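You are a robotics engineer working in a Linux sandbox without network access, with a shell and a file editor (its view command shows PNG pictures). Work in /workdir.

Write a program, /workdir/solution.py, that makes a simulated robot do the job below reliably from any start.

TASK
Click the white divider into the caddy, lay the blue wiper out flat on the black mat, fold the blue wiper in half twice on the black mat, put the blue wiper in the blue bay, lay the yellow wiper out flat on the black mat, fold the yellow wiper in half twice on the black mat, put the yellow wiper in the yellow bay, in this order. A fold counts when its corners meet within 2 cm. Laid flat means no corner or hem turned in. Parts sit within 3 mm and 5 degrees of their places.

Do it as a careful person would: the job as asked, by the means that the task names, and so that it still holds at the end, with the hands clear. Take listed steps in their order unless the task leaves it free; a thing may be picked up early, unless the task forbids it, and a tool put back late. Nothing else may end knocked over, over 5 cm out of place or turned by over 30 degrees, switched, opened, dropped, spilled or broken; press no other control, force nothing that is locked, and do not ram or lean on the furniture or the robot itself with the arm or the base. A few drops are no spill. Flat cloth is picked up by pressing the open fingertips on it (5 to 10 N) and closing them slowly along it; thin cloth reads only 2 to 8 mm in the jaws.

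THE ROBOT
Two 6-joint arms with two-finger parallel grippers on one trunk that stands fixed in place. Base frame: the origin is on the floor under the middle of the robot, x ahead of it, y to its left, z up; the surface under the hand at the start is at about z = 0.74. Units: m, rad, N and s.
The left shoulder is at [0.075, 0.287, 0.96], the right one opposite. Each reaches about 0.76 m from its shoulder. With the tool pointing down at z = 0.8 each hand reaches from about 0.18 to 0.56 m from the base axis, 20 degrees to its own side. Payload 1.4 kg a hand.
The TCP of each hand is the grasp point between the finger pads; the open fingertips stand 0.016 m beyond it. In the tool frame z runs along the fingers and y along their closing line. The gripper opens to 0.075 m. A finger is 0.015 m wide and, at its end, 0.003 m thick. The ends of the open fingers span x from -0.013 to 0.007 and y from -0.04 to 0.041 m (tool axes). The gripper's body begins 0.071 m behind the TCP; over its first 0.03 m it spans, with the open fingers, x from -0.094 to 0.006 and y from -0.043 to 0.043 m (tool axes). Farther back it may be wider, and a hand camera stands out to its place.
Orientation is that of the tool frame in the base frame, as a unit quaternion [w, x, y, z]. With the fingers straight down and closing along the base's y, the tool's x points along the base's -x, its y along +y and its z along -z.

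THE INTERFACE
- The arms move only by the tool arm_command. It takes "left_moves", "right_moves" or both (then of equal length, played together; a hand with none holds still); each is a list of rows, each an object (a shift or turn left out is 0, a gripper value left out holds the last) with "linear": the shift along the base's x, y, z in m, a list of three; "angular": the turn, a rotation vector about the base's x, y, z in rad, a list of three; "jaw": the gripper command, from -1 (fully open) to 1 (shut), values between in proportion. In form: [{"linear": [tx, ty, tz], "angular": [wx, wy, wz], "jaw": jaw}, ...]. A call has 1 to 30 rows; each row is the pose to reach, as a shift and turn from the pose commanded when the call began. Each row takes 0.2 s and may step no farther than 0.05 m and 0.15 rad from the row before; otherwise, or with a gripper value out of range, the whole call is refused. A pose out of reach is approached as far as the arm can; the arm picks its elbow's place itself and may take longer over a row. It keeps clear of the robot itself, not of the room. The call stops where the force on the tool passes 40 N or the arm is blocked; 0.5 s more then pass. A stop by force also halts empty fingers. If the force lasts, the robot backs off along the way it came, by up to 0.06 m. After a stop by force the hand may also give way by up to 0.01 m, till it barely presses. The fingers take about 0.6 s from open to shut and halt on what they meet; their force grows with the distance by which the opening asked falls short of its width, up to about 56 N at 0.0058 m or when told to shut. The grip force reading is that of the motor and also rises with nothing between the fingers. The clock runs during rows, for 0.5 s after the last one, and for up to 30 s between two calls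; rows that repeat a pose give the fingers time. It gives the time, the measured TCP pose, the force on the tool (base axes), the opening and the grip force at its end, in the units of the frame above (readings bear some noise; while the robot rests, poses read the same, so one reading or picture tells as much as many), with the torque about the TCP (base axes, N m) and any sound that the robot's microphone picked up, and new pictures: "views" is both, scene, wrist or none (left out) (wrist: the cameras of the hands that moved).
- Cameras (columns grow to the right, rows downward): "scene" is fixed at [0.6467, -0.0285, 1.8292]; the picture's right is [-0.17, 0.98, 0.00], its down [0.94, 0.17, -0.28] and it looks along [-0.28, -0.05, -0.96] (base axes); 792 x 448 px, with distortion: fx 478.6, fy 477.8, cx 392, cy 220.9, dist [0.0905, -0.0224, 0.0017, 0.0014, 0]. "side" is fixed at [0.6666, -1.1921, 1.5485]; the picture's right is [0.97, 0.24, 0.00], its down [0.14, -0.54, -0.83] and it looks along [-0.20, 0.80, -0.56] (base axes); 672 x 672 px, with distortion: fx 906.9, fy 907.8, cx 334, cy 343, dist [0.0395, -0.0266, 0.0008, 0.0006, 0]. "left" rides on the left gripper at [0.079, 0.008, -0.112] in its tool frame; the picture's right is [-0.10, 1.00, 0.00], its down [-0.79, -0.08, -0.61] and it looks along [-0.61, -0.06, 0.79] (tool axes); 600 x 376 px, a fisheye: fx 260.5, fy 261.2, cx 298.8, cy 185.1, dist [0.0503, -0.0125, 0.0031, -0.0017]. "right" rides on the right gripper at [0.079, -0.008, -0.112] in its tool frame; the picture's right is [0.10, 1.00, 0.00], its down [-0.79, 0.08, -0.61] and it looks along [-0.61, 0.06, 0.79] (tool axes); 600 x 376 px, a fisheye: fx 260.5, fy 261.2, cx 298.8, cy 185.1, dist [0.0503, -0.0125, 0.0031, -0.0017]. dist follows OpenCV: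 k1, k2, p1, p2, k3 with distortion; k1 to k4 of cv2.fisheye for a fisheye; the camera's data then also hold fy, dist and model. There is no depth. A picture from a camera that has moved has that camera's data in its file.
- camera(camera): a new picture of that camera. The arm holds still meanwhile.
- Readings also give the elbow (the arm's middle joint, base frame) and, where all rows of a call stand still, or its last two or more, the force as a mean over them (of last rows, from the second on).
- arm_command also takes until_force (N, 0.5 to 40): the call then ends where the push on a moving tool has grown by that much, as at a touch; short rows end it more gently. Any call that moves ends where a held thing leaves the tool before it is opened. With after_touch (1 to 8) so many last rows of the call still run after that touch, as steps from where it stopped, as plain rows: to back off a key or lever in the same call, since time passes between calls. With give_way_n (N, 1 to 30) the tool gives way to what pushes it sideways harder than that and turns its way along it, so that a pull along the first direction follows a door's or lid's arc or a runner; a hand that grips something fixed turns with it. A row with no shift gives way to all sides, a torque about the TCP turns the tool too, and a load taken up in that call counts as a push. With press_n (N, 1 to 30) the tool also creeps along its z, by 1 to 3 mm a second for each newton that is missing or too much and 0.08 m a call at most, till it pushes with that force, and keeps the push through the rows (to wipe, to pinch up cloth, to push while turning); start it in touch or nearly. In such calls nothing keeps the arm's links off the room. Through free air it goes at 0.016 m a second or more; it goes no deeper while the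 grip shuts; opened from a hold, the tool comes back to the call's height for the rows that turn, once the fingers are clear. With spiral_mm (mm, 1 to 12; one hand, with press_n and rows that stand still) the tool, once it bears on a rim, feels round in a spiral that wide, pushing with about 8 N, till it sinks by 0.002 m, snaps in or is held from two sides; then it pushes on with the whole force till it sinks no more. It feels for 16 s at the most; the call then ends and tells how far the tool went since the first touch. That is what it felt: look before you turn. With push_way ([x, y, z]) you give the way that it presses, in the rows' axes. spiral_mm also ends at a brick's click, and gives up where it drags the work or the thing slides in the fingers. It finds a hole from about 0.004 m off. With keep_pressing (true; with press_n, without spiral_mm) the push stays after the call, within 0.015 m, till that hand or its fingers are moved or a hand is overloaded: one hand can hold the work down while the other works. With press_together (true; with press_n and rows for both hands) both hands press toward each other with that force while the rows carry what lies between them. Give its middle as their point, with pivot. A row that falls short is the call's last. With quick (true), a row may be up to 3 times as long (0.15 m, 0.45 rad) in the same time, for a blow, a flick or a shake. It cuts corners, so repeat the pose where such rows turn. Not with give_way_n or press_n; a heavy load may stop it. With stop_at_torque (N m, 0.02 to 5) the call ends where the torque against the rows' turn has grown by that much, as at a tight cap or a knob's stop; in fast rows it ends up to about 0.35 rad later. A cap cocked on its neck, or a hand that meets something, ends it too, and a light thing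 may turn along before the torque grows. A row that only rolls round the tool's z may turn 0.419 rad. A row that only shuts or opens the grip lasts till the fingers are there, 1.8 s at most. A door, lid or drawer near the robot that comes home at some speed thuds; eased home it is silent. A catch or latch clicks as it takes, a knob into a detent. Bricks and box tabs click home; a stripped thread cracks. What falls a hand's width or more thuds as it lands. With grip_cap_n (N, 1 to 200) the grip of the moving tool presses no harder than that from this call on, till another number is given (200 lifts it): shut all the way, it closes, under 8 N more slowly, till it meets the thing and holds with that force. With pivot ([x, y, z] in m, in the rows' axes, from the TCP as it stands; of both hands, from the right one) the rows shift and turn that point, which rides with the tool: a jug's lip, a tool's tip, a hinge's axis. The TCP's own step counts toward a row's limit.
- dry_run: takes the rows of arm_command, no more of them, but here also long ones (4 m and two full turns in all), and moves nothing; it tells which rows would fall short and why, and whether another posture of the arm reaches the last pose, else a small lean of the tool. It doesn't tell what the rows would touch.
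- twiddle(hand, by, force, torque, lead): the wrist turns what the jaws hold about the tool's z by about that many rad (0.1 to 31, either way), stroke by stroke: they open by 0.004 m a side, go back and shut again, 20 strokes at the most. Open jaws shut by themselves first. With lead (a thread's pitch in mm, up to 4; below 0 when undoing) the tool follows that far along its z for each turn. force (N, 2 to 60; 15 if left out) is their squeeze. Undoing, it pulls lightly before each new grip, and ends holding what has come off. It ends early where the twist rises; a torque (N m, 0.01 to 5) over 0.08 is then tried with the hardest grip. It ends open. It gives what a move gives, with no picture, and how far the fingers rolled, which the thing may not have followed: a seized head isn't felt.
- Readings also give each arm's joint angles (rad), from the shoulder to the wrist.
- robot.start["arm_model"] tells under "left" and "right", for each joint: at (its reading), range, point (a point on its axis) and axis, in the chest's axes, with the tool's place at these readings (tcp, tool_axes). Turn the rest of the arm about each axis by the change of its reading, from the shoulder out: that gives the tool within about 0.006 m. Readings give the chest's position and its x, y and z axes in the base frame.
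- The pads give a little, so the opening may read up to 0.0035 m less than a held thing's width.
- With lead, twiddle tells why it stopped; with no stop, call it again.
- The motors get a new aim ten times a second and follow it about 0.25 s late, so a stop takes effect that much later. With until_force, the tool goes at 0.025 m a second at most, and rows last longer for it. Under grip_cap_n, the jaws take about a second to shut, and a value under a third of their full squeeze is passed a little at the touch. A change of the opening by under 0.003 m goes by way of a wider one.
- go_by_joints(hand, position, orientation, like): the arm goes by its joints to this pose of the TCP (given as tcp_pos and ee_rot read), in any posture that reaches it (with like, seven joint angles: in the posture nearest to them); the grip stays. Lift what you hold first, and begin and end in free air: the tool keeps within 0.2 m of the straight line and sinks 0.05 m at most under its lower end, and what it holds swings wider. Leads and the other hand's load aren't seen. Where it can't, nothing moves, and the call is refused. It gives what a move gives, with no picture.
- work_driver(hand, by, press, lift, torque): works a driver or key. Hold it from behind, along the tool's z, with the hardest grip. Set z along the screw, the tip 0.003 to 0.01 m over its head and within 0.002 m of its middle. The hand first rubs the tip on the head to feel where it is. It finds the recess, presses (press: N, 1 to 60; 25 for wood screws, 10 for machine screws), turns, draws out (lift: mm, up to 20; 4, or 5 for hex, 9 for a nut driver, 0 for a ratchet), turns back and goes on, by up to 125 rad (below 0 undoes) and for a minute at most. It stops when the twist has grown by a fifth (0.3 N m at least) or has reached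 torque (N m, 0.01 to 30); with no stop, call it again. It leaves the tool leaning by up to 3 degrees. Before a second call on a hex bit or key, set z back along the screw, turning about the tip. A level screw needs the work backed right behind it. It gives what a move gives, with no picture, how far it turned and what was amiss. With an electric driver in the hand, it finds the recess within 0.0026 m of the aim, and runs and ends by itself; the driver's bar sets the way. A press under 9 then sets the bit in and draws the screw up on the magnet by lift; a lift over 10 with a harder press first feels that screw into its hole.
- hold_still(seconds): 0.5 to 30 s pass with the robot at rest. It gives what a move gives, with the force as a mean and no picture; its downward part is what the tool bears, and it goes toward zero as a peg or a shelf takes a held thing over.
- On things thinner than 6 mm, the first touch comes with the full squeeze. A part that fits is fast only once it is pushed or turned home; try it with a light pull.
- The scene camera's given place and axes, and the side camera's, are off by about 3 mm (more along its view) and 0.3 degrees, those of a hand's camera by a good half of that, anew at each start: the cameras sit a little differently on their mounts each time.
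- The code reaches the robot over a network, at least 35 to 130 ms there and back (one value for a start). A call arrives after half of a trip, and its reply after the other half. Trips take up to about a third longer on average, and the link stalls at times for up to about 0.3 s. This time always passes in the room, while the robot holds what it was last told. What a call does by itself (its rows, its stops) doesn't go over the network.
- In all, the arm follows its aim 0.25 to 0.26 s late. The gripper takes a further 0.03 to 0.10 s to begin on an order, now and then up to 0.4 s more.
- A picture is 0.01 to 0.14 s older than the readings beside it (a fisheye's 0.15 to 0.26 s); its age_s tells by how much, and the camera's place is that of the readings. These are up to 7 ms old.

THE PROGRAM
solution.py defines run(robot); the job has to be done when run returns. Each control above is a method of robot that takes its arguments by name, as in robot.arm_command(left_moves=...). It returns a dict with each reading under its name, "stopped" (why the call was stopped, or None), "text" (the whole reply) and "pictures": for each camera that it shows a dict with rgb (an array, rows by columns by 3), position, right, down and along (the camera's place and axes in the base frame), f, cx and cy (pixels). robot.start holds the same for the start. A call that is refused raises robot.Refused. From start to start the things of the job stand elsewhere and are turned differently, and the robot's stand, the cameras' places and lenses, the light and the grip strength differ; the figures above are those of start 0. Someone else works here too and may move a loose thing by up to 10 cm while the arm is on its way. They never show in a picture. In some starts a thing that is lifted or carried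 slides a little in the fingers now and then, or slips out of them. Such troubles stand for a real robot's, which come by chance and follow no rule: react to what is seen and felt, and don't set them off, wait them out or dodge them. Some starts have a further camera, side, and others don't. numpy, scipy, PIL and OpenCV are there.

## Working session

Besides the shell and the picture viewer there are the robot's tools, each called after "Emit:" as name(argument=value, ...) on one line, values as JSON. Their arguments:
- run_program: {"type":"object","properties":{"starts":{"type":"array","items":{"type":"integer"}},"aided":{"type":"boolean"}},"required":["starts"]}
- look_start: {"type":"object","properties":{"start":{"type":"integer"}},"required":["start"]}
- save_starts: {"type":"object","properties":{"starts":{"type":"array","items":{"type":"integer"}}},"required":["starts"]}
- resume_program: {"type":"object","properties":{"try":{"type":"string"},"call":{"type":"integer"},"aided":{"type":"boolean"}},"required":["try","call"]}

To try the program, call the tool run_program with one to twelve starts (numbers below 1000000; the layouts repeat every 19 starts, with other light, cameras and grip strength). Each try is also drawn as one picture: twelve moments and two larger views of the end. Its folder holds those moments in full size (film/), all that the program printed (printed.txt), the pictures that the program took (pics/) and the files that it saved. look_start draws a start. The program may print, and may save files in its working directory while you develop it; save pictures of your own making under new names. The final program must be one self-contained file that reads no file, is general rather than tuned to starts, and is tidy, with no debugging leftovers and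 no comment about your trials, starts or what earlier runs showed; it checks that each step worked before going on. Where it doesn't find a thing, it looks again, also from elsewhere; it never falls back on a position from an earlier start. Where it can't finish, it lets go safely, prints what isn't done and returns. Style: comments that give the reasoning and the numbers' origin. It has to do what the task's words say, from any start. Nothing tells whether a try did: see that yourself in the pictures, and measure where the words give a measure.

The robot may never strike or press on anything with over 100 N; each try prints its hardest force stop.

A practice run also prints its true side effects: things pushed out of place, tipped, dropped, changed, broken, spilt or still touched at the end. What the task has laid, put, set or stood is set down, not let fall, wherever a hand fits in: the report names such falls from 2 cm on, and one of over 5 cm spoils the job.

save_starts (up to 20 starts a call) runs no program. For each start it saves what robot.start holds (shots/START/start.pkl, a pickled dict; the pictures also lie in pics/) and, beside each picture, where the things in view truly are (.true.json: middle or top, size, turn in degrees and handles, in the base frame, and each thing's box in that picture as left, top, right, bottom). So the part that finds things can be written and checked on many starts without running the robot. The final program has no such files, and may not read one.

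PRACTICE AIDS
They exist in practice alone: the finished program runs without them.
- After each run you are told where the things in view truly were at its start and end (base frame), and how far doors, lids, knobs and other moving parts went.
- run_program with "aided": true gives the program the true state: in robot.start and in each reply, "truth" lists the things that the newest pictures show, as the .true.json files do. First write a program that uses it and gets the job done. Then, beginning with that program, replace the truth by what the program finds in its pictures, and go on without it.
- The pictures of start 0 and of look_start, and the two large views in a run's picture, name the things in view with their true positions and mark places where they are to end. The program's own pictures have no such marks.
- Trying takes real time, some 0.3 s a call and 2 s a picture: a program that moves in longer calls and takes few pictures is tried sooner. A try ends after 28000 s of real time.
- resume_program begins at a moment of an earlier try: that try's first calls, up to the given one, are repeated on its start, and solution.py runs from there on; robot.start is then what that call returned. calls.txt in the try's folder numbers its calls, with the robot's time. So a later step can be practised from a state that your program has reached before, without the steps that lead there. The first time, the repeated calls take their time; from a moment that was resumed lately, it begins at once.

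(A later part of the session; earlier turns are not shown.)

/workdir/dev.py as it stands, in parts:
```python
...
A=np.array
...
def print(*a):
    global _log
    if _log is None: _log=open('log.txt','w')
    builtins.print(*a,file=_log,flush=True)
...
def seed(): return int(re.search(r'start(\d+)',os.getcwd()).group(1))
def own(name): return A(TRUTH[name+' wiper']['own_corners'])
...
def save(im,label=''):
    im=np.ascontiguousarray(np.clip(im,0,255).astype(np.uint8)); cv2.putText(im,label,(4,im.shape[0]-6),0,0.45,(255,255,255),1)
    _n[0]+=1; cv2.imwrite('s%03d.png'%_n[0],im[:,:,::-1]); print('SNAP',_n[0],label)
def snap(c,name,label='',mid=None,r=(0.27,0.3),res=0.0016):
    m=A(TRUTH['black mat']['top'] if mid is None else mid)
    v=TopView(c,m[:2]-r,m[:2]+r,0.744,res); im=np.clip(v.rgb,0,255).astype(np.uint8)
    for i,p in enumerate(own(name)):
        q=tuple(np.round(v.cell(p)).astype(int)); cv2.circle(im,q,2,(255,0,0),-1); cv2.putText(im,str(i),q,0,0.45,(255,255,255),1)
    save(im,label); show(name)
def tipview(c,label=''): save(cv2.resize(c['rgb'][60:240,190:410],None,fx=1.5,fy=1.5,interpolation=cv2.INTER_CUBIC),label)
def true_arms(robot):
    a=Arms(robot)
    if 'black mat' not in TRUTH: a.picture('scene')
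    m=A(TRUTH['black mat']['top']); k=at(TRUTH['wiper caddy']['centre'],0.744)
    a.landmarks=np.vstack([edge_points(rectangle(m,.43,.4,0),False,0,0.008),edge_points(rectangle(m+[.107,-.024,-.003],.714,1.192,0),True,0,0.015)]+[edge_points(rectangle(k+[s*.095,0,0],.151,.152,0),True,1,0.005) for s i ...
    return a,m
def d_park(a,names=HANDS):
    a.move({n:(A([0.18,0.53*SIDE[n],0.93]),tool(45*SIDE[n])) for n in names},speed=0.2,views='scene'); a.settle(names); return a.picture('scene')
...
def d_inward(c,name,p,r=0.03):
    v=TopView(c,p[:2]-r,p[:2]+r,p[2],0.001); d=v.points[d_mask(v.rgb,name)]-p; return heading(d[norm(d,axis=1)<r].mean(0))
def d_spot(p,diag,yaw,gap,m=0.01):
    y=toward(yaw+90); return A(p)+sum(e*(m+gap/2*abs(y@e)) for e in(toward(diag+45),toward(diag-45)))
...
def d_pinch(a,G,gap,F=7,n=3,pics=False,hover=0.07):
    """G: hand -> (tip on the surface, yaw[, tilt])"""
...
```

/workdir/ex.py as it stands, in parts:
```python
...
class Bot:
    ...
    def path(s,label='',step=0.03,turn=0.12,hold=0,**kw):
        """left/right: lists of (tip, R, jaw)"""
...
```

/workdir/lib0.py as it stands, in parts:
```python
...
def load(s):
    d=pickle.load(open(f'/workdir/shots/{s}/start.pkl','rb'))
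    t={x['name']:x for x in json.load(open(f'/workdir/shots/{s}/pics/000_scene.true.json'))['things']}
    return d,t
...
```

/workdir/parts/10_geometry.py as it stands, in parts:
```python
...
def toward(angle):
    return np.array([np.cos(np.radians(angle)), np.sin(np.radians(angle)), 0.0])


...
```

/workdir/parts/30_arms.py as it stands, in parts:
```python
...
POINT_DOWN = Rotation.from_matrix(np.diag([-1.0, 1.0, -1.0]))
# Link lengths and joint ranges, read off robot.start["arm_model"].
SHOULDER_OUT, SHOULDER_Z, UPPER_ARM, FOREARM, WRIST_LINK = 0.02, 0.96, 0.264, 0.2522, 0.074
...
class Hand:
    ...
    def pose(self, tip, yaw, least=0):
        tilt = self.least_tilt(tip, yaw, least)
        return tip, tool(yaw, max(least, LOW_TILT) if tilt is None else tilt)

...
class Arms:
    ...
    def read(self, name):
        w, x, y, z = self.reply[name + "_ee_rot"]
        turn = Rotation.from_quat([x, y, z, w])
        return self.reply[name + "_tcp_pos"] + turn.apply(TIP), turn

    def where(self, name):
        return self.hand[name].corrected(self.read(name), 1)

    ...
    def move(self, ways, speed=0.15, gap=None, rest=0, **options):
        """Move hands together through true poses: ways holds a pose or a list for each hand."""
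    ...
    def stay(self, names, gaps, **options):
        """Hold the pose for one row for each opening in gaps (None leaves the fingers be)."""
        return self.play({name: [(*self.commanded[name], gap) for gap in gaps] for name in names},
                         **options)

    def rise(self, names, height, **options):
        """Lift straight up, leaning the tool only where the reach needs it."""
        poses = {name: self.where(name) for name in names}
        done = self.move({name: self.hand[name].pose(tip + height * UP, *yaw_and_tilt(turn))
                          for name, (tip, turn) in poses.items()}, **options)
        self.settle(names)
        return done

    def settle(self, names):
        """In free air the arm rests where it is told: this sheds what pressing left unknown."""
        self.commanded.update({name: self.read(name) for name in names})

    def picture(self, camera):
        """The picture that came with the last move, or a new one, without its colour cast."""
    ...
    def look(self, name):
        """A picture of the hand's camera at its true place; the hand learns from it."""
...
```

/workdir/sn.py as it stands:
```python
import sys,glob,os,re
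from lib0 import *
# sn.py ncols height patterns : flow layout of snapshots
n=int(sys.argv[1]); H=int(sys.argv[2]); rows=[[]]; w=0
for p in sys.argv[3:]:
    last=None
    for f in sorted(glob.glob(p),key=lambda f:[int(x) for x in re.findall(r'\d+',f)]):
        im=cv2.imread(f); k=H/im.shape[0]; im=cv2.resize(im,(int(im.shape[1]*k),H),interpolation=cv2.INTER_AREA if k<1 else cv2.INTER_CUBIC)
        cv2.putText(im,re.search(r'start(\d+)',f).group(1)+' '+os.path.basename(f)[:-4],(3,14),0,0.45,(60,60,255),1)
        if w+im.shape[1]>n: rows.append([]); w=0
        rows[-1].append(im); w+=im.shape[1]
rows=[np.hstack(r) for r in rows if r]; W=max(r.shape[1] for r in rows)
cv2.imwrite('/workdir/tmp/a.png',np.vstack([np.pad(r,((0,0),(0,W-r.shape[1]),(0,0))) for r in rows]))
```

View /workdir/start0/pics/000_scene.png

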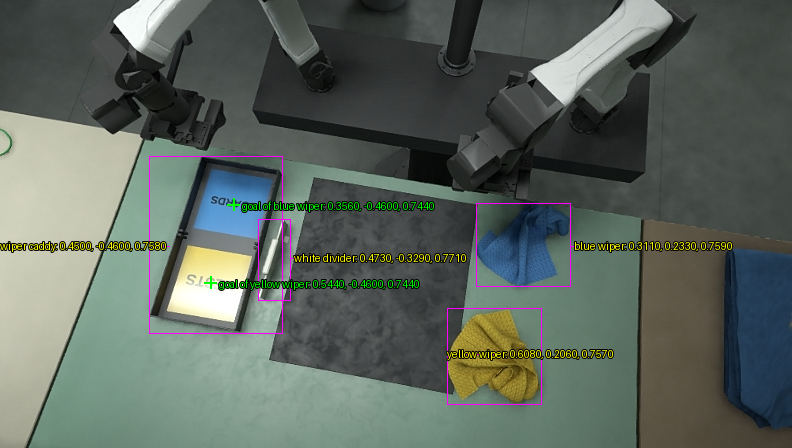

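View /workdir/start0/pics/000_side.png

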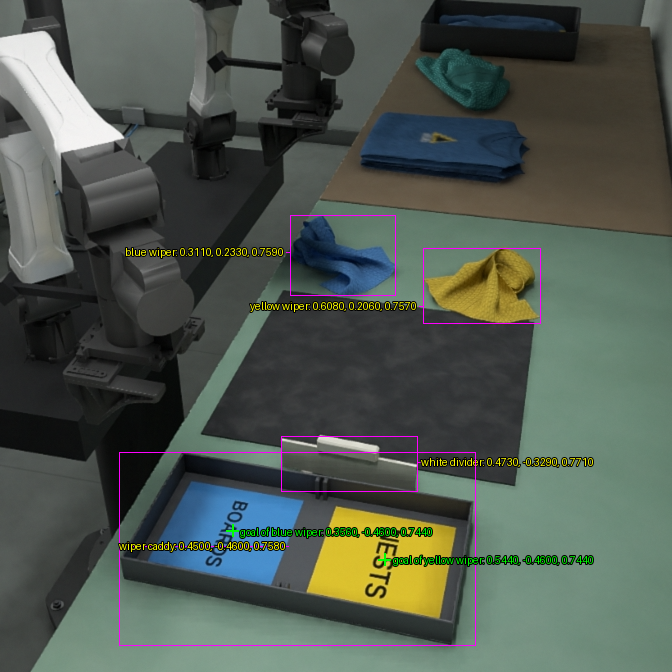

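```bash
cd /workdir; python3 sn.py 1950 260 'runs/009_start2/s*.png'; cat runs/009_start2/log.txt | cut -c1-220; cat shots/0/pics/*scene.true.json | python3 -c "
import json,sys
d=json.load(sys.stdin)
for t in (d if isinstance(d,list) else d.get('things',d)): print(t)
"; cat lib0.py
```

```text
#1 d_park t3(+3.0) | l [0.1769, 0.5266, 0.9454] F[-1.4, -1.9, -2.1] gap 75.0 g0 | r [0.1767, -0.5274, 0.9459] F[-1.1, 2.8, -1.7] gap 74.7 g0
#2 d_pinch t9(+5.7) | l [0.3666, 0.1534, 0.8273] F[1.4, -0.2, -0.9] gap 45.1 g0
   look l [-3.  -0.1 -1.8] [ 0.2 -5.4  0.1] change [-3.  -0.1 -1.8] [ 0.2 -5.4  0.1] sd 2.3
#3 d_pinch t11(+2.1) | l [0.3672, 0.1587, 0.7593] F[-0.4, -1.3, 4.3] gap 45.1 g0
#4 d_pinch/stay t12(+1.6) | l [0.3675, 0.1596, 0.7588] F[-1.09, 0.03, 8.32] gap 45.1 g1
#5 d_pinch/stay t14(+2.0) | l [0.3686, 0.1611, 0.7591] F[-1.57, -0.4, 8.14] gap 2.6 g55
#6 rise t15(+0.8) | l [0.3677, 0.1608, 0.7808] F[-0.3, -0.7, -1.9] gap 2.6 g55
#7  t20(+4.8) | l [0.4337, -0.1407, 0.773] F[-5.3, 7.2, 1.2] gap 2.6 g55
#8  t21(+0.8) | l [0.4344, -0.1416, 0.7631] F[-5.0, 4.8, 12.2] gap 2.6 g55
#9 stay t37(+16.2) | l [0.4361, -0.1424, 0.7632] F[0.42, 0.06, 5.39] gap 60.5 g0
#10 rise t38(+1.3) | l [0.4323, -0.1403, 0.837] F[1.6, -1.2, -1.9] gap 60.6 g0
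#11 d_park t43(+4.5) | l [0.1718, 0.5248, 0.9481] F[-0.9, -3.3, -2.4] gap 60.6 g0 | r [0.1792, -0.5281, 0.9458] F[-1.3, 0.2, -0.6] gap 74.7 g0
SNAP 1 dragged
   TRUTH blue [[0.321, 0.11, 0.744], [0.357, 0.044, 0.744], [0.428, -0.192, 0.744], [0.475, 0.066, 0.746]] 0.43 0.787
left -117.66108539863716 17.33891460136283
right 91.76518251655976 -43.234817483440224
#12 d_pinch t48(+4.9) | l [0.4711, 0.0357, 0.8264] F[-0.7, -0.2, 1.5] gap 45.4 g0 | r [0.4401, -0.158, 0.8312] F[-0.6, 0.0, 1.0] gap 45.1 g0
   look l [-3.4 -0.4 -1.9] [-1.  -2.9  2.8] change [-0.7 -0.3 -0.1] [-1.6  2.  -1.1] sd 1.1
   look r [ 0.7 -3.7  4. ] [-3.4  4.   2.2] change [ 0.7 -3.7  4. ] [-3.4  4.   2.2] sd 0.9
#13 d_pinch t50(+2.1) | l [0.4723, 0.0327, 0.7614] F[1.9, -0.4, 4.9] gap 45.4 g0 | r [0.4447, -0.1653, 0.7605] F[0.0, -0.5, 1.2] gap 45.1 g0
#14 d_pinch/stay t51(+1.6) | l [0.4716, 0.0322, 0.7601] F[0.95, 0.07, 7.27] gap 45.4 g0 | r [0.444, -0.1643, 0.7587] F[0.24, -0.43, 7.59] gap 45.1 g0
SNAP 2 press 45
SNAP 3 press 45
#15 d_pinch/stay t54(+2.6) | l [0.4716, 0.03, 0.7598] F[1.23, -0.4, 8.82] gap 2.2 g55 | r [0.4436, -0.1624, 0.7588] F[1.45, -0.21, 8.98] gap 2.3 g55
SNAP 4 shut 2.2
SNAP 5 shut 2.3
#16 rise t55(+1.0) | l [0.4716, 0.029, 0.7987] F[-3.7, 1.2, -1.2] gap 2.2 g55 | r [0.4446, -0.163, 0.8029] F[0.1, -0.3, -0.3] gap 2.3 g55
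#17  t60(+4.6) | l [0.3934, -0.0321, 1.0715] F[1.36, -2.61, 0.94] gap 2.2 g55 | r [0.3937, -0.229, 1.0703] F[-0.04, 0.48, -0.85] gap 2.3 g55
   TRUTH blue [[0.341, -0.01, 0.804], [0.404, -0.235, 0.819], [0.417, -0.226, 1.058], [0.419, -0.032, 1.054]] 0.14 1.082
   look l [-1.2  1.2 -2.8] [-7.1 -2.3 -3.7] change [ 0.7  0.6 -0.4] [-2.7  0.2 -5.6] sd 2.1
SNAP 6 
   look r [-0.9 -3.5  3.3] [-3.8  2.7  8.1] change [-0.2  0.  -0.3] [-2.1  0.2  5.3] sd 5.1
SNAP 7 
#18  t63(+3.3) | l [0.2388, -0.0318, 1.0466] F[0.26, -1.22, 0.09] gap 2.2 g55 | r [0.2353, -0.2316, 1.0413] F[0.79, 0.59, 1.06] gap 2.3 g55
#19  t68(+5.4) | l [0.5424, -0.032, 0.764] F[-5.5, 2.4, 7.8] gap 2.2 g55 | r [0.5378, -0.2298, 0.7538] F[4.9, 0.9, -0.3] gap 2.3 g56
SNAP 8 
   TRUTH blue [[0.282, -0.002, 0.746], [0.33, -0.271, 0.744], [0.579, -0.222, 0.751], [0.564, -0.021, 0.75]] 0.82 0.778
#20 stay t75(+7.0) | l [0.545, -0.0306, 0.7625] F[-0.64, -1.1, 5.38] gap 54.6 g0 | r [0.5467, -0.2292, 0.7618] F[1.82, 1.42, 4.79] gap 55.1 g0
#21 rise t76(+1.2) | l [0.5425, -0.0266, 0.8356] F[-2.1, 2.3, -1.1] gap 54.7 g0 | r [0.5426, -0.2326, 0.8323] F[-3.7, -0.6, -0.6] gap 55.2 g0
#22 d_park t80(+4.0) | l [0.173, 0.522, 0.9472] F[-1.0, -2.8, -1.3] gap 54.7 g0 | r [0.1835, -0.5187, 0.9519] F[-1.1, 2.3, -1.6] gap 55.2 g0
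SNAP 9 laid
   TRUTH blue [[0.282, -0.002, 0.746], [0.33, -0.271, 0.744], [0.561, -0.268, 0.745], [0.568, 0.001, 0.744]] 0.86 0.769
{'name': 'white divider', 'centre': [0.473, -0.329, 0.771], 'size': [0.179, 0.028, 0.062], 'yaw': -3.0, 'tilt': 0, 'foot_top_z': [0.74, 0.802], 'box': [258, 219, 290, 300]}
{'name': 'blue wiper', 'centre': [0.311, 0.233, 0.759], 'corners': [[0.251, 0.325, 0.741], [0.232, 0.234, 0.741], [0.375, 0.124, 0.742], [0.39, 0.306, 0.743]], 'top_z': 0.806, 'own_corners': [[0.251, 0.325, 0.741], [0.273, 0.221, 0.741], [0.31, 0.146, 0.741], [0.39, 0.306, 0.743]], 'lies_open': 0.31, 'box': [476, 203, 570, 286]}
{'name': 'black mat', 'top': [0.47, -0.09, 0.743], 'size': [0.4, 0.43], 'yaw': -90.0}
{'name': 'blue bay', 'top': [0.356, -0.46, 0.744], 'size': [0.178, 0.18], 'yaw': -90.0}
{'name': 'yellow wiper', 'centre': [0.608, 0.206, 0.757], 'corners': [[0.64, 0.289, 0.741], [0.486, 0.208, 0.741], [0.576, 0.099, 0.744], [0.692, 0.13, 0.741]], 'top_z': 0.798, 'own_corners': [[0.574, 0.253, 0.741], [0.655, 0.202, 0.741], [0.692, 0.13, 0.741], [0.486, 0.208, 0.741]], 'lies_open': 0.33, 'box': [447, 308, 541, 404]}
{'name': 'yellow bay', 'top': [0.544, -0.46, 0.744], 'size': [0.178, 0.18], 'yaw': -90.0}
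{'name': 'wiper caddy', 'centre': [0.45, -0.46, 0.758], 'size': [0.186, 0.376, 0.036], 'yaw': -90.0, 'tilt': 0, 'foot_top_z': [0.74, 0.776], 'box': [149, 156, 282, 333]}
import pickle, json, numpy as np, cv2
def load(s):
    d=pickle.load(open(f'/workdir/shots/{s}/start.pkl','rb'))
    t={x['name']:x for x in json.load(open(f'/workdir/shots/{s}/pics/000_scene.true.json'))['things']}
    return d,t
def project(c,P):
    P=np.asarray(P,float); d=P-np.asarray(c['position'])
    x=d@np.asarray(c['right']);y=d@np.asarray(c['down']);z=d@np.asarray(c['along'])
    k=np.asarray(c.get('dist',np.zeros(5)))
    if c.get('model')=='fisheye':
        r=np.hypot(x,y)+1e-12; th=np.arctan2(r,z); t2=th*th
        td=th*(1+t2*(k[0]+t2*(k[1]+t2*(k[2]+t2*k[3]))))
        u=x/r*td; v=y/r*td
    else:
        a=x/z;b=y/z;r2=a*a+b*b; s=1+r2*(k[0]+r2*(k[1]+r2*k[4]))
        u=a*s+2*k[2]*a*b+k[3]*(r2+2*a*a); v=b*s+k[2]*(r2+2*b*b)+2*k[3]*a*b
    return np.stack([c['f']*u+c['cx'],c.get('fy',c['f'])*v+c['cy']],-1)
def topview(c,x0,x1,y0,y1,z,res):
    xs=np.arange(x0,x1,res); ys=np.arange(y0,y1,res)
    X,Y=np.meshgrid(xs,ys,indexing='ij')
    uv=project(c,np.stack([X,Y,X*0+z],-1)).astype(np.float32)
    return cv2.remap(c['rgb'],uv[...,0],uv[...,1],cv2.INTER_CUBIC)
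def loadpic(path):
    c=json.load(open(path[:-4]+'.json')); c['rgb']=cv2.imread(path)[:,:,::-1].copy(); return c
def sheet(ims,n,path,labels=None):
    h=max(i.shape[0] for i in ims); w=max(i.shape[1] for i in ims)
    out=np.zeros((h*((len(ims)+n-1)//n),w*n,3),np.uint8)
    for k,i in enumerate(ims):
        i=np.ascontiguousarray(i).copy()
        if labels is not None: cv2.putText(i,str(labels[k]),(4,18),0,0.55,(255,60,60),2)
        out[(k//n)*h:(k//n)*h+i.shape[0],(k%n)*w:(k%n)*w+i.shape[1]]=i
    cv2.imwrite(path,out[:,:,::-1])
```

View /workdir/tmp/a.png

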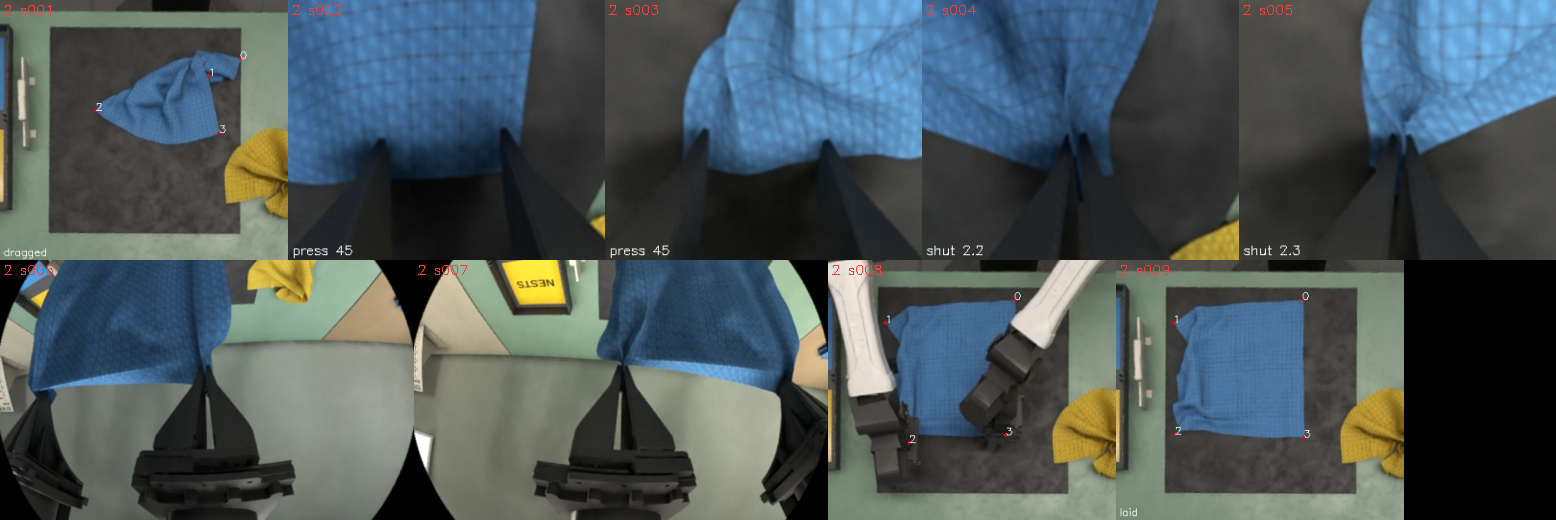

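```bash
cd /workdir; python3 sn.py 1950 260 'runs/009_start5/s00[1-5].png' 'runs/009_start8/s00[1-5].png'; grep -E "^#(3|4|5|13|14|15) " runs/009_start5/log.txt runs/009_start8/log.txt | cut -c1-220; cat vis.py | head -120
```

```text
runs/009_start5/log.txt:#3 d_pinch t8(+2.2) | l [0.2967, 0.2312, 0.7605] F[-0.8, 0.6, 0.9] gap 44.9 g0
runs/009_start5/log.txt:#4 d_pinch/stay t10(+1.6) | l [0.2965, 0.2318, 0.7582] F[-1.18, 0.5, 7.68] gap 44.9 g0
runs/009_start5/log.txt:#5 d_pinch/stay t17(+6.8) | l [0.2947, 0.2371, 0.7581] F[0.41, 1.25, 9.14] gap 2.7 g20
runs/009_start5/log.txt:#13 d_pinch t48(+2.1) | l [0.3738, 0.0276, 0.7657] F[0.0, 0.7, 1.4] gap 45.2 g0 | r [0.4154, -0.074, 0.7646] F[-0.1, -1.5, 5.4] gap 45.1 g0
runs/009_start5/log.txt:#14 d_pinch/stay t49(+1.7) | l [0.3737, 0.0272, 0.7621] F[-0.58, 1.15, 6.96] gap 45.2 g0 | r [0.4157, -0.0743, 0.7638] F[-1.0, -2.0, 8.08] gap 45.1 g0
runs/009_start5/log.txt:#15 d_pinch/stay t56(+6.9) | l [0.3746, 0.0237, 0.7617] F[-0.72, 1.07, 8.88] gap 2.5 g55 | r [0.4162, -0.0696, 0.7634] F[0.88, 0.46, 8.98] gap 0.1 g30
runs/009_start8/log.txt:#3 d_pinch t11(+2.0) | l [0.3429, 0.2182, 0.7586] F[-2.3, -0.3, 11.2] gap 44.8 g0
runs/009_start8/log.txt:#4 d_pinch/stay t13(+1.6) | l [0.343, 0.2184, 0.7591] F[-0.8, -1.82, 9.13] gap 44.8 g0
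runs/009_start8/log.txt:#5 d_pinch/stay t19(+6.5) | l [0.3398, 0.2222, 0.759] F[-1.31, -0.34, 9.05] gap 3.0 g7
runs/009_start8/log.txt:#13 d_pinch t39(+1.5) | l [0.4741, 0.0676, 0.8061] F[3.3, -1.0, -0.2] gap 44.7 g0 | r [0.4486, -0.0829, 0.8032] F[-1.2, 0.4, -1.2] gap 44.8 g0
runs/009_start8/log.txt:#14 d_pinch/stay t41(+1.6) | l [0.4748, 0.0673, 0.7927] F[-0.02, -0.09, 1.07] gap 44.7 g0 | r [0.4491, -0.0826, 0.7901] F[-0.68, -0.35, 0.86] gap 44.8 g0
runs/009_start8/log.txt:#15 d_pinch/stay t42(+1.4) | l [0.4753, 0.0673, 0.7898] F[0.44, -0.3, 1.01] gap 0.0 g45 | r [0.4488, -0.0826, 0.7866] F[-0.27, -0.43, 0.51] gap 0.2 g45
import numpy as np, cv2
from scipy.spatial.transform import Rotation as Rot
from lib0 import project
A=np.array
def axes(c): return np.column_stack([c['right'],c['down'],c['along']])
def moved(c,R,t):
    M=R@axes(c); return dict(c,position=R@c['position']+t,right=M[:,0],down=M[:,1],along=M[:,2])
def gripper_mask(c,p,R,gap):
    m=np.zeros(c['rgb'].shape[:2],np.uint8); g=gap/2
    solids=[[(0.004,s*(g-.001),0.018),(0.004,s*(g+.005),0.018),(0.008,s*(g+.011),-0.03),(0.012,s*(g+.019),-0.068),(0.004,s*(g+.018),-0.082),(-0.055,s*(g-.002),-0.068),(0.008,s*(g-.001),-.068)] for s in(1,-1)]
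    solids.append([(0.008,s*y,z) for s in(1,-1) for y,z in((0.044,-0.071),(0,-0.071),(0.04,-0.095),(0.03,-0.125))])
    for S in solids:
        cv2.fillConvexPoly(m,cv2.convexHull(project(c,p+R.apply(S)).astype(np.int32)),1)
    return m
def rect_edges(c,sx,sy,z,yaw=0):
    co,si=np.cos(yaw),np.sin(yaw)
    P=[A([c[0]+co*a*sx/2-si*b*sy/2,c[1]+si*a*sx/2+co*b*sy/2,z]) for a,b in((-1,-1),(1,-1),(1,1),(-1,1))]
    return [(P[i],P[(i+1)%4]) for i in range(4)]
def samples(edges,sign,kind,step=0.008):
    """rows: point, direction to the bright side, kind"""
    out=[]
    for a,b in edges:
        L=np.linalg.norm(b-a); t=(b-a)/L; n=sign*A([-t[1],t[0],0])
        for s in np.arange(step,L-step/2,step): out.append([*(a+t*s),*n,kind])
    return A(out)
def sample(im,uv):
    return cv2.remap(im,uv[...,0].astype(np.float32),uv[...,1].astype(np.float32),cv2.INTER_LINEAR,borderMode=cv2.BORDER_CONSTANT,borderValue=0)
def prep(c,mask):
    rgb=cv2.GaussianBlur(c['rgb'].astype(np.float32),(0,0),0.7)
    l=np.log(cv2.GaussianBlur(rgb,(0,0),1.0)+6)
    gr=l[...,1]-0.5*(l[...,0]+l[...,2]); yb=l[...,0]-l[...,2]
    green=((gr>0.08)&(np.abs(yb+0.08)<0.42)).astype(np.float32)
    col=(np.abs(yb)>0.55).astype(np.float32)
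    h,w=gr.shape; v,u=np.mgrid[:h,:w]
    ok=(mask==0)
    if c['model']=='fisheye': ok&=np.hypot(u-c['cx'],v-c['cy'])<0.5*w
    return np.dstack([rgb[...,1],green,col,ok.astype(np.float32)])
def measure(c,F,S,rng):
    P=S[:,:3]; N=S[:,3:6]; T=np.cross(N,[0,0,1.])
    u=project(c,P); t=project(c,P+0.001*T)-u; t/=np.linalg.norm(t,axis=1)[:,None]+1e-12
    n=np.column_stack([-t[:,1],t[:,0]]); scale=((project(c,P+0.001*N)-u)*n).sum(1); n*=np.sign(scale)[:,None]
    h,w=F.shape[:2]
    idx=np.flatnonzero((u[:,0]>3)&(u[:,0]<w-4)&(u[:,1]>3)&(u[:,1]<h-4)&((P-c['position'])@c['along']>0.02)&(np.abs(scale)>0.1))
    if len(idx)==0: return idx,np.zeros((0,2)),np.zeros((0,2))
    s=np.arange(-rng-4,rng+4.01,0.5); pr=sample(F,u[idx,None]+s[None,:,None]*n[idx,None])
    G=pr[...,0]; k=7; m=slice(k,-k)
    g=(G[:,k+1:-k+1]-G[:,k-1:-k-1]); hi=pr[:,2*k:]; lo=pr[:,:-2*k]
    ratio=(hi[...,0]+4)/(lo[...,0]+4)
    valid=(hi[...,3]>.99)&(lo[...,3]>.99)&(ratio>1.2)&(lo[...,1]<.5)&(lo[...,2]<.5)
    valid&=np.where(S[idx,6,None]==0,hi[...,1]>.5,hi[...,1]<.5)
    pk=np.zeros_like(valid); pk[:,1:-1]=(g[:,1:-1]>=g[:,:-2])&(g[:,1:-1]>g[:,2:])
    sc=np.where(valid&pk,g/(G[:,m]+10)*np.exp(-0.5*(s[m]/rng)**2),0); j=sc.argmax(1); r=np.arange(len(j)); ok=sc[r,j]>0.03
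    r=r[ok];j=j[ok]; a,b,cc=g[r,j-1],g[r,j],g[r,j+1]
    d=s[m][j]+0.25*(a-cc)/(a-2*b+cc-1e-9); idx=idx[ok]
    return idx,u[idx]+d[:,None]*n[idx],n[idx]
def locate(c,F,S,pivot,ranges=(30,20,10,5,3,3),prior=(0.06,0.012)):
    x=np.zeros(6); W=np.diag([1/prior[0]**2]*3+[1/prior[1]**2]*3)
    def cam(x):
        R=Rot.from_rotvec(x[:3]).as_matrix(); return moved(c,R,pivot-R@pivot+x[3:])
    H=W; res=np.zeros(0)
    for rng in ranges:
        idx,q,n=measure(cam(x),F,S,rng)
        if len(idx)<6: break
        f=lambda x:((project(cam(x),S[idx,:3])-q)*n).sum(1)
        r0=f(x); J=np.column_stack([(f(x+1e-4*e)-r0)/1e-4 for e in np.eye(6)]); dx=np.zeros(6)
        for sig in (rng/2,rng/3,rng/5,rng/7,rng/7):
            res=r0+J@dx; w=1/(1+(res/sig)**2)/(2*sig)**2
            H=J.T@(J*w[:,None])+W; dx=dx-np.linalg.solve(H,J.T@(w*res)+W@(x+dx))
        x=x+dx; res=f(x)
    return x,cam(x),np.linalg.inv(H),idx,q,res
def landmarks(m,k,lab=(0.151,0.152,0.095)):
    return np.vstack([samples(rect_edges(m,0.43,0.40,0.743),-1,0),samples(rect_edges([m[0]+0.107,m[1]-0.024],0.714,1.192,0.74),1,0,0.015)]+[samples(rect_edges([k[0]+s*lab[2],k[1]],lab[0],lab[1],0.744),1,1,0.005) for s in(1,-1)])
```

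View /workdir/tmp/a.png

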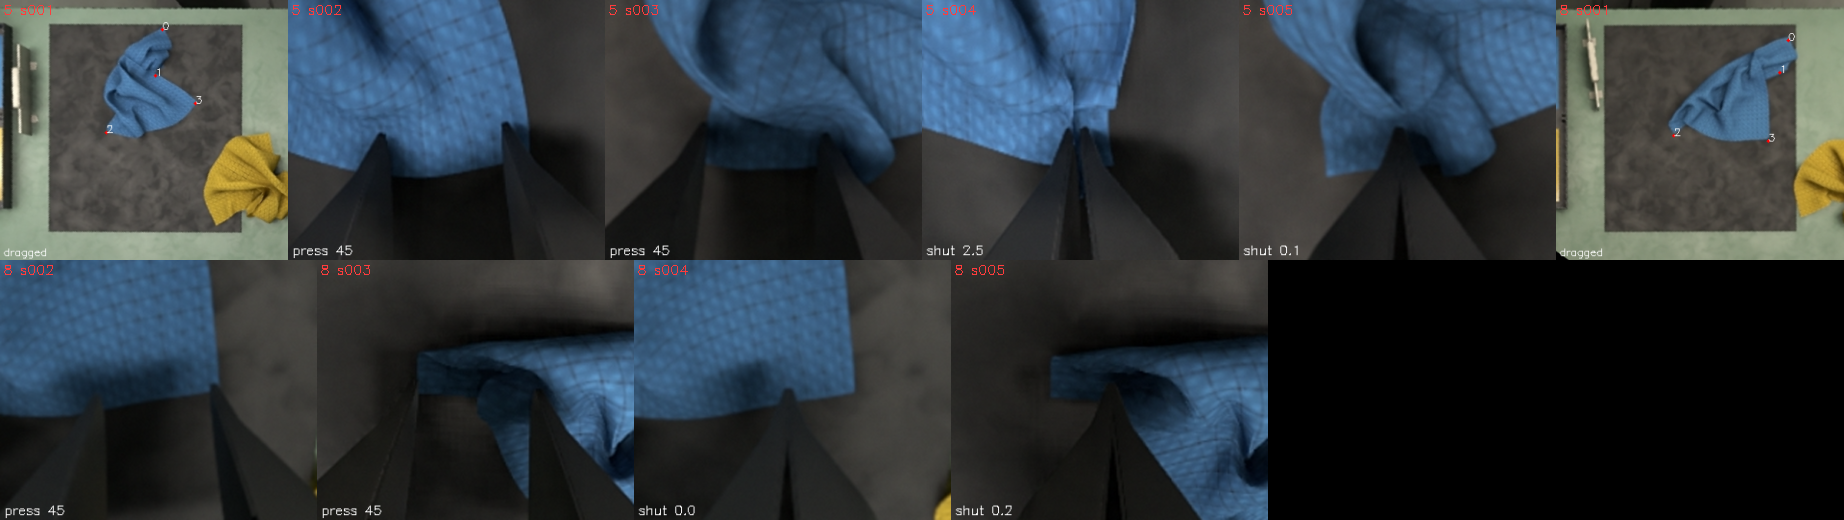

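```bash
cd /workdir; python3 - <<'E'
s=open('dev.py').read()
s=s.replace("def true_arms(robot):\n","def true_arms(robot):\n    if 'arm_model' not in robot.start: robot.start['arm_model']=pickle.load(open('/workdir/shots/%d/start.pkl'%(seed()%19),'rb'))['arm_model']\n")
open('dev.py','w').write(s)
import pickle
for i in range(0,19,3):
    d=pickle.load(open(f'shots/{i}/start.pkl','rb')); print(d['arm_model']['left']['point'][0],d['arm_model']['right']['point'][0],d['chest position'])
E
cat > solution.py <<'E'
import sys; sys.path.insert(0,'/workdir')
from dev import *
@guard
def run(robot):
    a,m=true_arms(robot); name='blue'; gap=0.045
    c=a.picture('scene'); C=own(name); h='right'
    p=at(C[2]+[-0.035,0.02,0],0.744); P=a.hand[h].pose(p,0)
    a.move({h:a.hand[h].pose(p+.07*UP,0)},gap=0.01,rest=1,views='wrist'); a.settle([h]); a.look(h)
    a.move({h:[(p+.015*UP,P[1]),(p+.002*UP,P[1])]},speed=0.06)
    a.stay([h],[None]*4,press_n=3,views='wrist'); tipview(a.picture(h),'press')
    t,R=a.where(h); a.move({h:(t+[0.01,-0.03,0],R)},speed=0.03,press_n=3,views='wrist'); tipview(a.picture(h),'slid')
    a.rise([h],0.08); snap(d_park(a),name,'slid')
    C=own(name); G={}
    W=0.23;L=0.24; x0=m[0]-0.17; yc=m[1]-0.03
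    for h,i in(('left',0),('right',1)):
        dg=d_inward(c,name,C[i]); yaw=-90*SIDE[h]; print(h,dg,yaw); G[h]=(at(d_spot(C[i],dg,yaw,gap,0.013),0.744),yaw)
    d_pinch(a,G,gap,pics=True); a.rise(HANDS,0.05)
    def seq(*ws): return {h:[a.hand[h].pose(A([x,yc+SIDE[h]*W/2,z]),-90*SIDE[h],t) for x,z,t in ws] for h in HANDS}
    a.move(seq((0.36,0.88,0),(0.42,1.0,0)),speed=0.1,rest=4,views='both'); a.settle(HANDS); [save(a.look(h)['rgb']) for h in HANDS]; snap(a.picture('scene'),name)
    a.move(seq((x0+0.08,0.82,0),(x0+0.03,0.755,0),(x0,0.748,0)),speed=0.1,views='scene'); snap(a.picture('scene'),name)
    a.stay(HANDS,[0.01,0.02,0.02],views='wrist'); [tipview(a.picture(h),'open') for h in HANDS]
    a.move(seq((x0-0.04,0.748,0)),speed=0.05,views='wrist'); [tipview(a.picture(h),'swept') for h in HANDS]
    a.rise(HANDS,0.08); c=d_park(a); snap(c,name,'laid')
E
```

```text
[0.06, 0.3, -0.0409] [0.06, -0.3, -0.0409] [0.0001, 0.0001, 0.96]
[0.06, 0.3, -0.0409] [0.06, -0.3, -0.0409] [0.0001, -0.0001, 0.9601]
[0.06, 0.3, -0.0409] [0.06, -0.3, -0.0409] [-0.0002, 0.0002, 0.9599]
[0.06, 0.3, -0.0409] [0.06, -0.3, -0.0409] [-0.0, 0.0002, 0.9602]
[0.06, 0.3, -0.0409] [0.06, -0.3, -0.0409] [0.0001, 0.0001, 0.96]
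[0.06, 0.3, -0.0409] [0.06, -0.3, -0.0409] [-0.0001, -0.0, 0.9601]
[0.06, 0.3, -0.0409] [0.06, -0.3, -0.0409] [0.0, 0.0002, 0.9601]
```

Emit:
resume_program(try="009_start2", call=22, aided=true)

```text
start 2: the program ran to its end; ended at 131 s after 17 calls; force stops 0; side effects: none; picture: runs/010_start2/film.png
truly, at the start (base frame, m): white divider middle [0.424, -0.333, 0.771], turned 2.0 degrees; blue wiper middle [0.321, 0.248, 0.762], its own corners [[0.276, 0.338, 0.741], [0.282, 0.236, 0.741], [0.331, 0.142, 0.741], [0.39, 0.315, 0.743]], 30% lying open; black mat top [0.47, -0.09, 0.743], turned -90.0 degrees; blue bay top [0.356, -0.46, 0.744], turned -90.0 degrees; yellow wiper middle [0.576, 0.195, 0.758], its own corners [[0.566, 0.26, 0.741], [0.625, 0.181, 0.741], [0.621, 0.081, 0.744], [0.458, 0.233, 0.741]], 33% lying open; yellow bay top [0.544, -0.46, 0.744], turned -90.0 degrees; wiper caddy middle [0.45, -0.46, 0.758], turned -90.0 degrees
truly, at the end (base frame, m): white divider middle [0.424, -0.333, 0.771], turned 2.0 degrees; blue wiper middle [0.394, -0.033, 0.753], its own corners [[0.281, 0.007, 0.744], [0.408, 0.03, 0.744], [0.475, -0.182, 0.749], [0.411, 0.028, 0.745]], 39% lying open; black mat top [0.47, -0.09, 0.743], turned -90.0 degrees; blue bay top [0.356, -0.46, 0.744], turned -90.0 degrees; yellow wiper middle [0.576, 0.195, 0.758], its own corners [[0.566, 0.26, 0.741], [0.625, 0.181, 0.741], [0.621, 0.081, 0.744], [0.458, 0.233, 0.741]], 33% lying open; yellow bay top [0.544, -0.46, 0.744], turned -90.0 degrees; wiper caddy middle [0.45, -0.46, 0.758], turned -90.0 degrees; folded blue t-shirt middle [0.452, 0.801, 0.769], turned -89.0 degrees; folded blue t-shirt middle [0.46, 0.792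, 0.749], turned -91.0 degrees
```

```bash
cd /workdir; ls runs | tail -2; python3 sn.py 1950 260 'runs/010*/s*.png'; cat runs/010*/log.txt | cut -c1-200
```

```text
009_start8
010_start2
#1  t85(+4.1) | r [0.5236, -0.2491, 0.8286] F[5.5, 1.1, 0.4] gap 9.6 g0
   look r [ 0.4 -5.7  3.8] [6.2 2.9 9.9] change [ 0.4 -5.7  3.8] [6.2 2.9 9.9] sd 0.7
#2  t87(+2.2) | r [0.5156, -0.2504, 0.7606] F[-1.7, 0.6, 12.0] gap 9.5 g0
#3 stay t88(+1.5) | r [0.5163, -0.2501, 0.7615] F[-2.49, 0.21, 6.71] gap 9.5 g0
SNAP 1 press
#4  t90(+1.8) | r [0.5182, -0.2787, 0.7495] F[5.4, 0.4, -1.8] gap 9.6 g0
SNAP 2 slid
#5 rise t91(+1.2) | r [0.5292, -0.2793, 0.8328] F[-0.5, -0.2, -0.3] gap 9.6 g0
#6 d_park t94(+2.9) | l [0.177, 0.5287, 0.9469] F[-0.6, -0.4, -0.2] gap 54.7 g0 | r [0.1833, -0.5123, 0.9425] F[-0.9, 2.4, -0.6] gap 9.6 g0
SNAP 3 slid
   TRUTH blue [[0.285, -0.003, 0.746], [0.33, -0.271, 0.744], [0.571, -0.286, 0.746], [0.57, -0.004, 0.744]] 0.91 0.766
left -42.181999042738404 -90
right 78.22542723424732 90
#7 d_pinch t99(+4.9) | l [0.3228, -0.0121, 0.83] F[-2.2, 1.6, 0.0] gap 45.1 g0 | r [0.333, -0.2445, 0.8244] F[-0.7, -0.3, -0.3] gap 44.6 g0
   look l [-2.4  1.4 -2. ] [-1.8 -6.5 -1.1] change [-2.4  1.4 -2. ] [-1.8 -6.5 -1.1] sd 2.5
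   look r [ 1.4 -3.9  3.9] [3.3 8.4 1. ] change [-0.5  1.4  0.1] [-5.   1.  -2.4] sd 2.2
#8 d_pinch t101(+2.1) | l [0.3222, -0.0064, 0.7645] F[0.7, 1.2, 2.5] gap 45.1 g0 | r [0.3387, -0.2456, 0.7599] F[-3.3, 0.6, 5.2] gap 44.5 g0
#9 d_pinch/stay t103(+1.6) | l [0.3229, -0.0059, 0.7635] F[0.28, -0.95, 7.96] gap 45.1 g0 | r [0.3386, -0.2453, 0.7595] F[-2.21, 0.2, 8.36] gap 44.6 g0
SNAP 4 press 45
SNAP 5 press 45
#10 d_pinch/stay t110(+6.7) | l [0.3221, -0.0046, 0.7637] F[0.41, -1.61, 8.82] gap 2.1 g56 | r [0.3461, -0.2465, 0.7585] F[0.68, 0.84, 9.34] gap 6.4 g8
SNAP 6 shut 2.1
SNAP 7 shut 6.4
#11 rise t111(+1.2) | l [0.3237, -0.0064, 0.7922] F[-0.1, -0.4, 0.6] gap 2.1 g55 | r [0.3409, -0.2453, 0.7895] F[-1.2, 0.0, 0.0] gap 0.3 g41
      >> stopped in row 2 (right hand): the held thing left the tool; the commanded pose is now the measured one
#12  t114(+3.2) | l [0.4194, 0.0125, 1.0095] F[-4.5, 2.9, -3.1] gap 2.1 g55 | r [0.4148, -0.2516, 0.9948] F[-1.6, 0.7, -0.7] gap 0.3 g40
      >> right hand out of reach, approached as far as the arm can: row 13 (row 13: joint 4 at its end (1 is at the shoulder); short by 0.01 m and 0.052 rad)
   look l [-2.2 -0.9 -2.5] [ 0.1 -6.7  2.8] change [ 0.3 -0.7 -0.1] [-0.   0.4  0.4] sd 1.6
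SNAP 8 
   look r [-0.3 -6.1  3.3] [2.9 1.9 1.7] change [-0.1  0.5  0.1] [ 1.2 -1.9 -2.8] sd 2.3
SNAP 9 
SNAP 10 
   TRUTH blue [[0.414, 0.001, 0.981], [0.418, 0.026, 0.77], [0.471, -0.193, 0.745], [0.422, 0.029, 0.764]] 0.22 1.017
#13  t118(+3.9) | l [0.3056, 0.0019, 0.7663] F[2.4, -3.0, 1.7] gap 2.1 g55 | r [0.2957, -0.2455, 0.761] F[1.8, 0.5, -2.0] gap 0.3 g41
SNAP 11 
   TRUTH blue [[0.314, 0.006, 0.743], [0.409, 0.03, 0.744], [0.474, -0.186, 0.748], [0.412, 0.029, 0.745]] 0.36 0.786
#14 stay t124(+6.1) | l [0.3035, 0.0029, 0.766] F[0.55, -0.22, 1.38] gap 20.2 g1 | r [0.2956, -0.2455, 0.7608] F[-0.31, -0.17, -0.15] gap 19.5 g0
SNAP 12 open
SNAP 13 open
#15  t125(+1.4) | l [0.2648, 0.003, 0.7663] F[0.4, 0.3, 0.0] gap 20.3 g0 | r [0.2565, -0.2448, 0.7622] F[1.8, 1.4, -0.7] gap 19.5 g0
SNAP 14 swept
SNAP 15 swept
#16 rise t127(+1.3) | l [0.2662, 0.0033, 0.8467] F[2.1, -2.2, -0.7] gap 20.1 g0 | r [0.2573, -0.2443, 0.8428] F[0.4, 0.7, -2.6] gap 19.5 g0
#17 d_park t131(+4.6) | l [0.1719, 0.5243, 0.9476] F[-2.3, -1.4, -1.5] gap 20.1 g0 | r [0.1807, -0.5187, 0.948] F[-0.9, 1.6, -1.7] gap 19.5 g0
SNAP 16 laid
   TRUTH blue [[0.281, 0.007, 0.744], [0.408, 0.03, 0.744], [0.475, -0.182, 0.749], [0.411, 0.028, 0.745]] 0.39 0.778
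```

View /workdir/tmp/a.png

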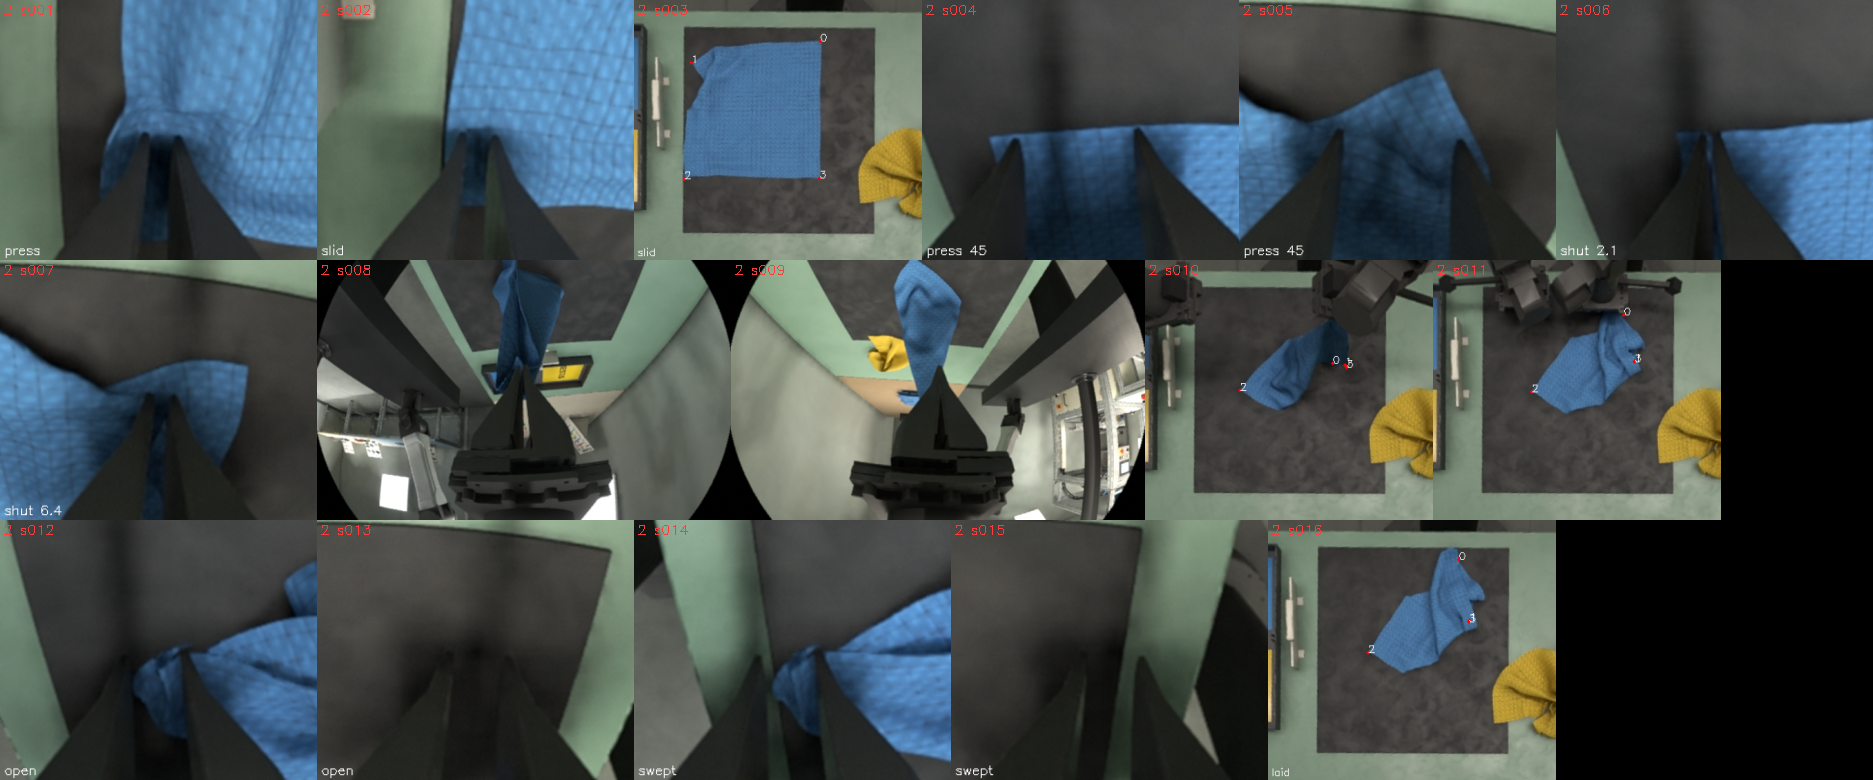

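```bash
cd /workdir; sed -n 20,45p runs/010_start2/calls.txt | cut -c1-200
cat > solution.py <<'E'
import sys; sys.path.insert(0,'/workdir')
from dev import *
@guard
def run(robot):
    a,m=true_arms(robot); name='blue'; gap=0.045
    c=a.picture('scene'); C=own(name); h='left'
    for g in ([0.045],[0.03,0.015,0],[0.01,0.02,0.02],[0.045],list(np.linspace(0.045,0,10)[1:]),[0.045],[0]): print(g); a.stay([h],g)
    for yaw,roll,F,n in [(0,0,7,3),(0,2,7,3),(0,-2,7,3),(0,4,7,3),(0,-4,7,3),(0,0,7,1),(-90,0,7,3),(-90,2,7,3),(-90,-2,7,3),(-90,4,7,3),(-90,-4,7,3)]:
        C=own(name); p=at(mix(C[0],C[3],0.4)+[0,-0.045,0],0.744); R=Rotation.from_rotvec(toward(yaw)*np.radians(roll))*a.hand[h].pose(p,yaw)[1]
        print('TEST',yaw,roll,F,n)
        a.move({h:(p+.07*UP,R)},gap=gap,rest=1,views='wrist'); a.settle([h]); a.look(h)
        a.move({h:[(p+.015*UP,R),(p+.002*UP,R)]},speed=0.06)
        a.stay([h],[None]*5,press_n=F); print('  torque',a.reply[h+'_ft_torque']@toward(yaw))
        a.stay([h],list(np.linspace(gap,0,n+1)[1:])+[0],press_n=F,views='wrist'); tipview(a.picture(h),'%d %d %d: %.1f'%(yaw,roll,n,a.gap(h)*1e3))
        a.stay([h],[gap+0.005],press_n=F)
        a.rise([h],0.07)
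    snap(d_park(a),name,'end')
E
```

```text
20 75.3 s arm_command
21 76.5 s arm_command
22 80.5 s arm_command
23 84.6 s arm_command
24 86.8 s arm_command
25 88.3 s arm_command
26 90.1 s arm_command
27 91.3 s arm_command
28 94.2 s arm_command
29 99.1 s arm_command
30 101.2 s arm_command
31 102.8 s arm_command
32 109.5 s arm_command
33 110.7 s arm_command
34 113.9 s arm_command
35 117.8 s arm_command
36 123.9 s arm_command
37 125.3 s arm_command
38 126.6 s arm_command
39 131.2 s arm_command
```

Emit:
resume_program(try="010_start2", call=29, aided=true)

```text
start 2: the program ran to its end; ended at 193 s after 75 calls; force stops 0; side effects: none; picture: runs/011_start2/film.png
truly, at the start (base frame, m): white divider middle [0.424, -0.333, 0.771], turned 2.0 degrees; blue wiper middle [0.321, 0.248, 0.762], its own corners [[0.276, 0.338, 0.741], [0.282, 0.236, 0.741], [0.331, 0.142, 0.741], [0.39, 0.315, 0.743]], 30% lying open; black mat top [0.47, -0.09, 0.743], turned -90.0 degrees; blue bay top [0.356, -0.46, 0.744], turned -90.0 degrees; yellow wiper middle [0.576, 0.195, 0.758], its own corners [[0.566, 0.26, 0.741], [0.625, 0.181, 0.741], [0.621, 0.081, 0.744], [0.458, 0.233, 0.741]], 33% lying open; yellow bay top [0.544, -0.46, 0.744], turned -90.0 degrees; wiper caddy middle [0.45, -0.46, 0.758], turned -90.0 degrees
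truly, at the end (base frame, m): white divider middle [0.424, -0.333, 0.771], turned 2.0 degrees; blue wiper middle [0.431, -0.143, 0.746], its own corners [[0.285, -0.003, 0.746], [0.33, -0.271, 0.744], [0.571, -0.286, 0.746], [0.57, -0.004, 0.744]], 91% lying open; black mat top [0.47, -0.09, 0.743], turned -90.0 degrees; blue bay top [0.356, -0.46, 0.744], turned -90.0 degrees; yellow wiper middle [0.576, 0.195, 0.758], its own corners [[0.566, 0.26, 0.741], [0.625, 0.181, 0.741], [0.621, 0.081, 0.744], [0.458, 0.233, 0.741]], 33% lying open; yellow bay top [0.544, -0.46, 0.744], turned -90.0 degrees; wiper caddy middle [0.45, -0.46, 0.758], turned -90.0 degrees; folded blue t-shirt middle [0.452, 0.801, 0.769], turned -89.0 degrees; folded blue t-shirt middle [0.46, 0.792, 0.749], turned -91.0 degrees
```

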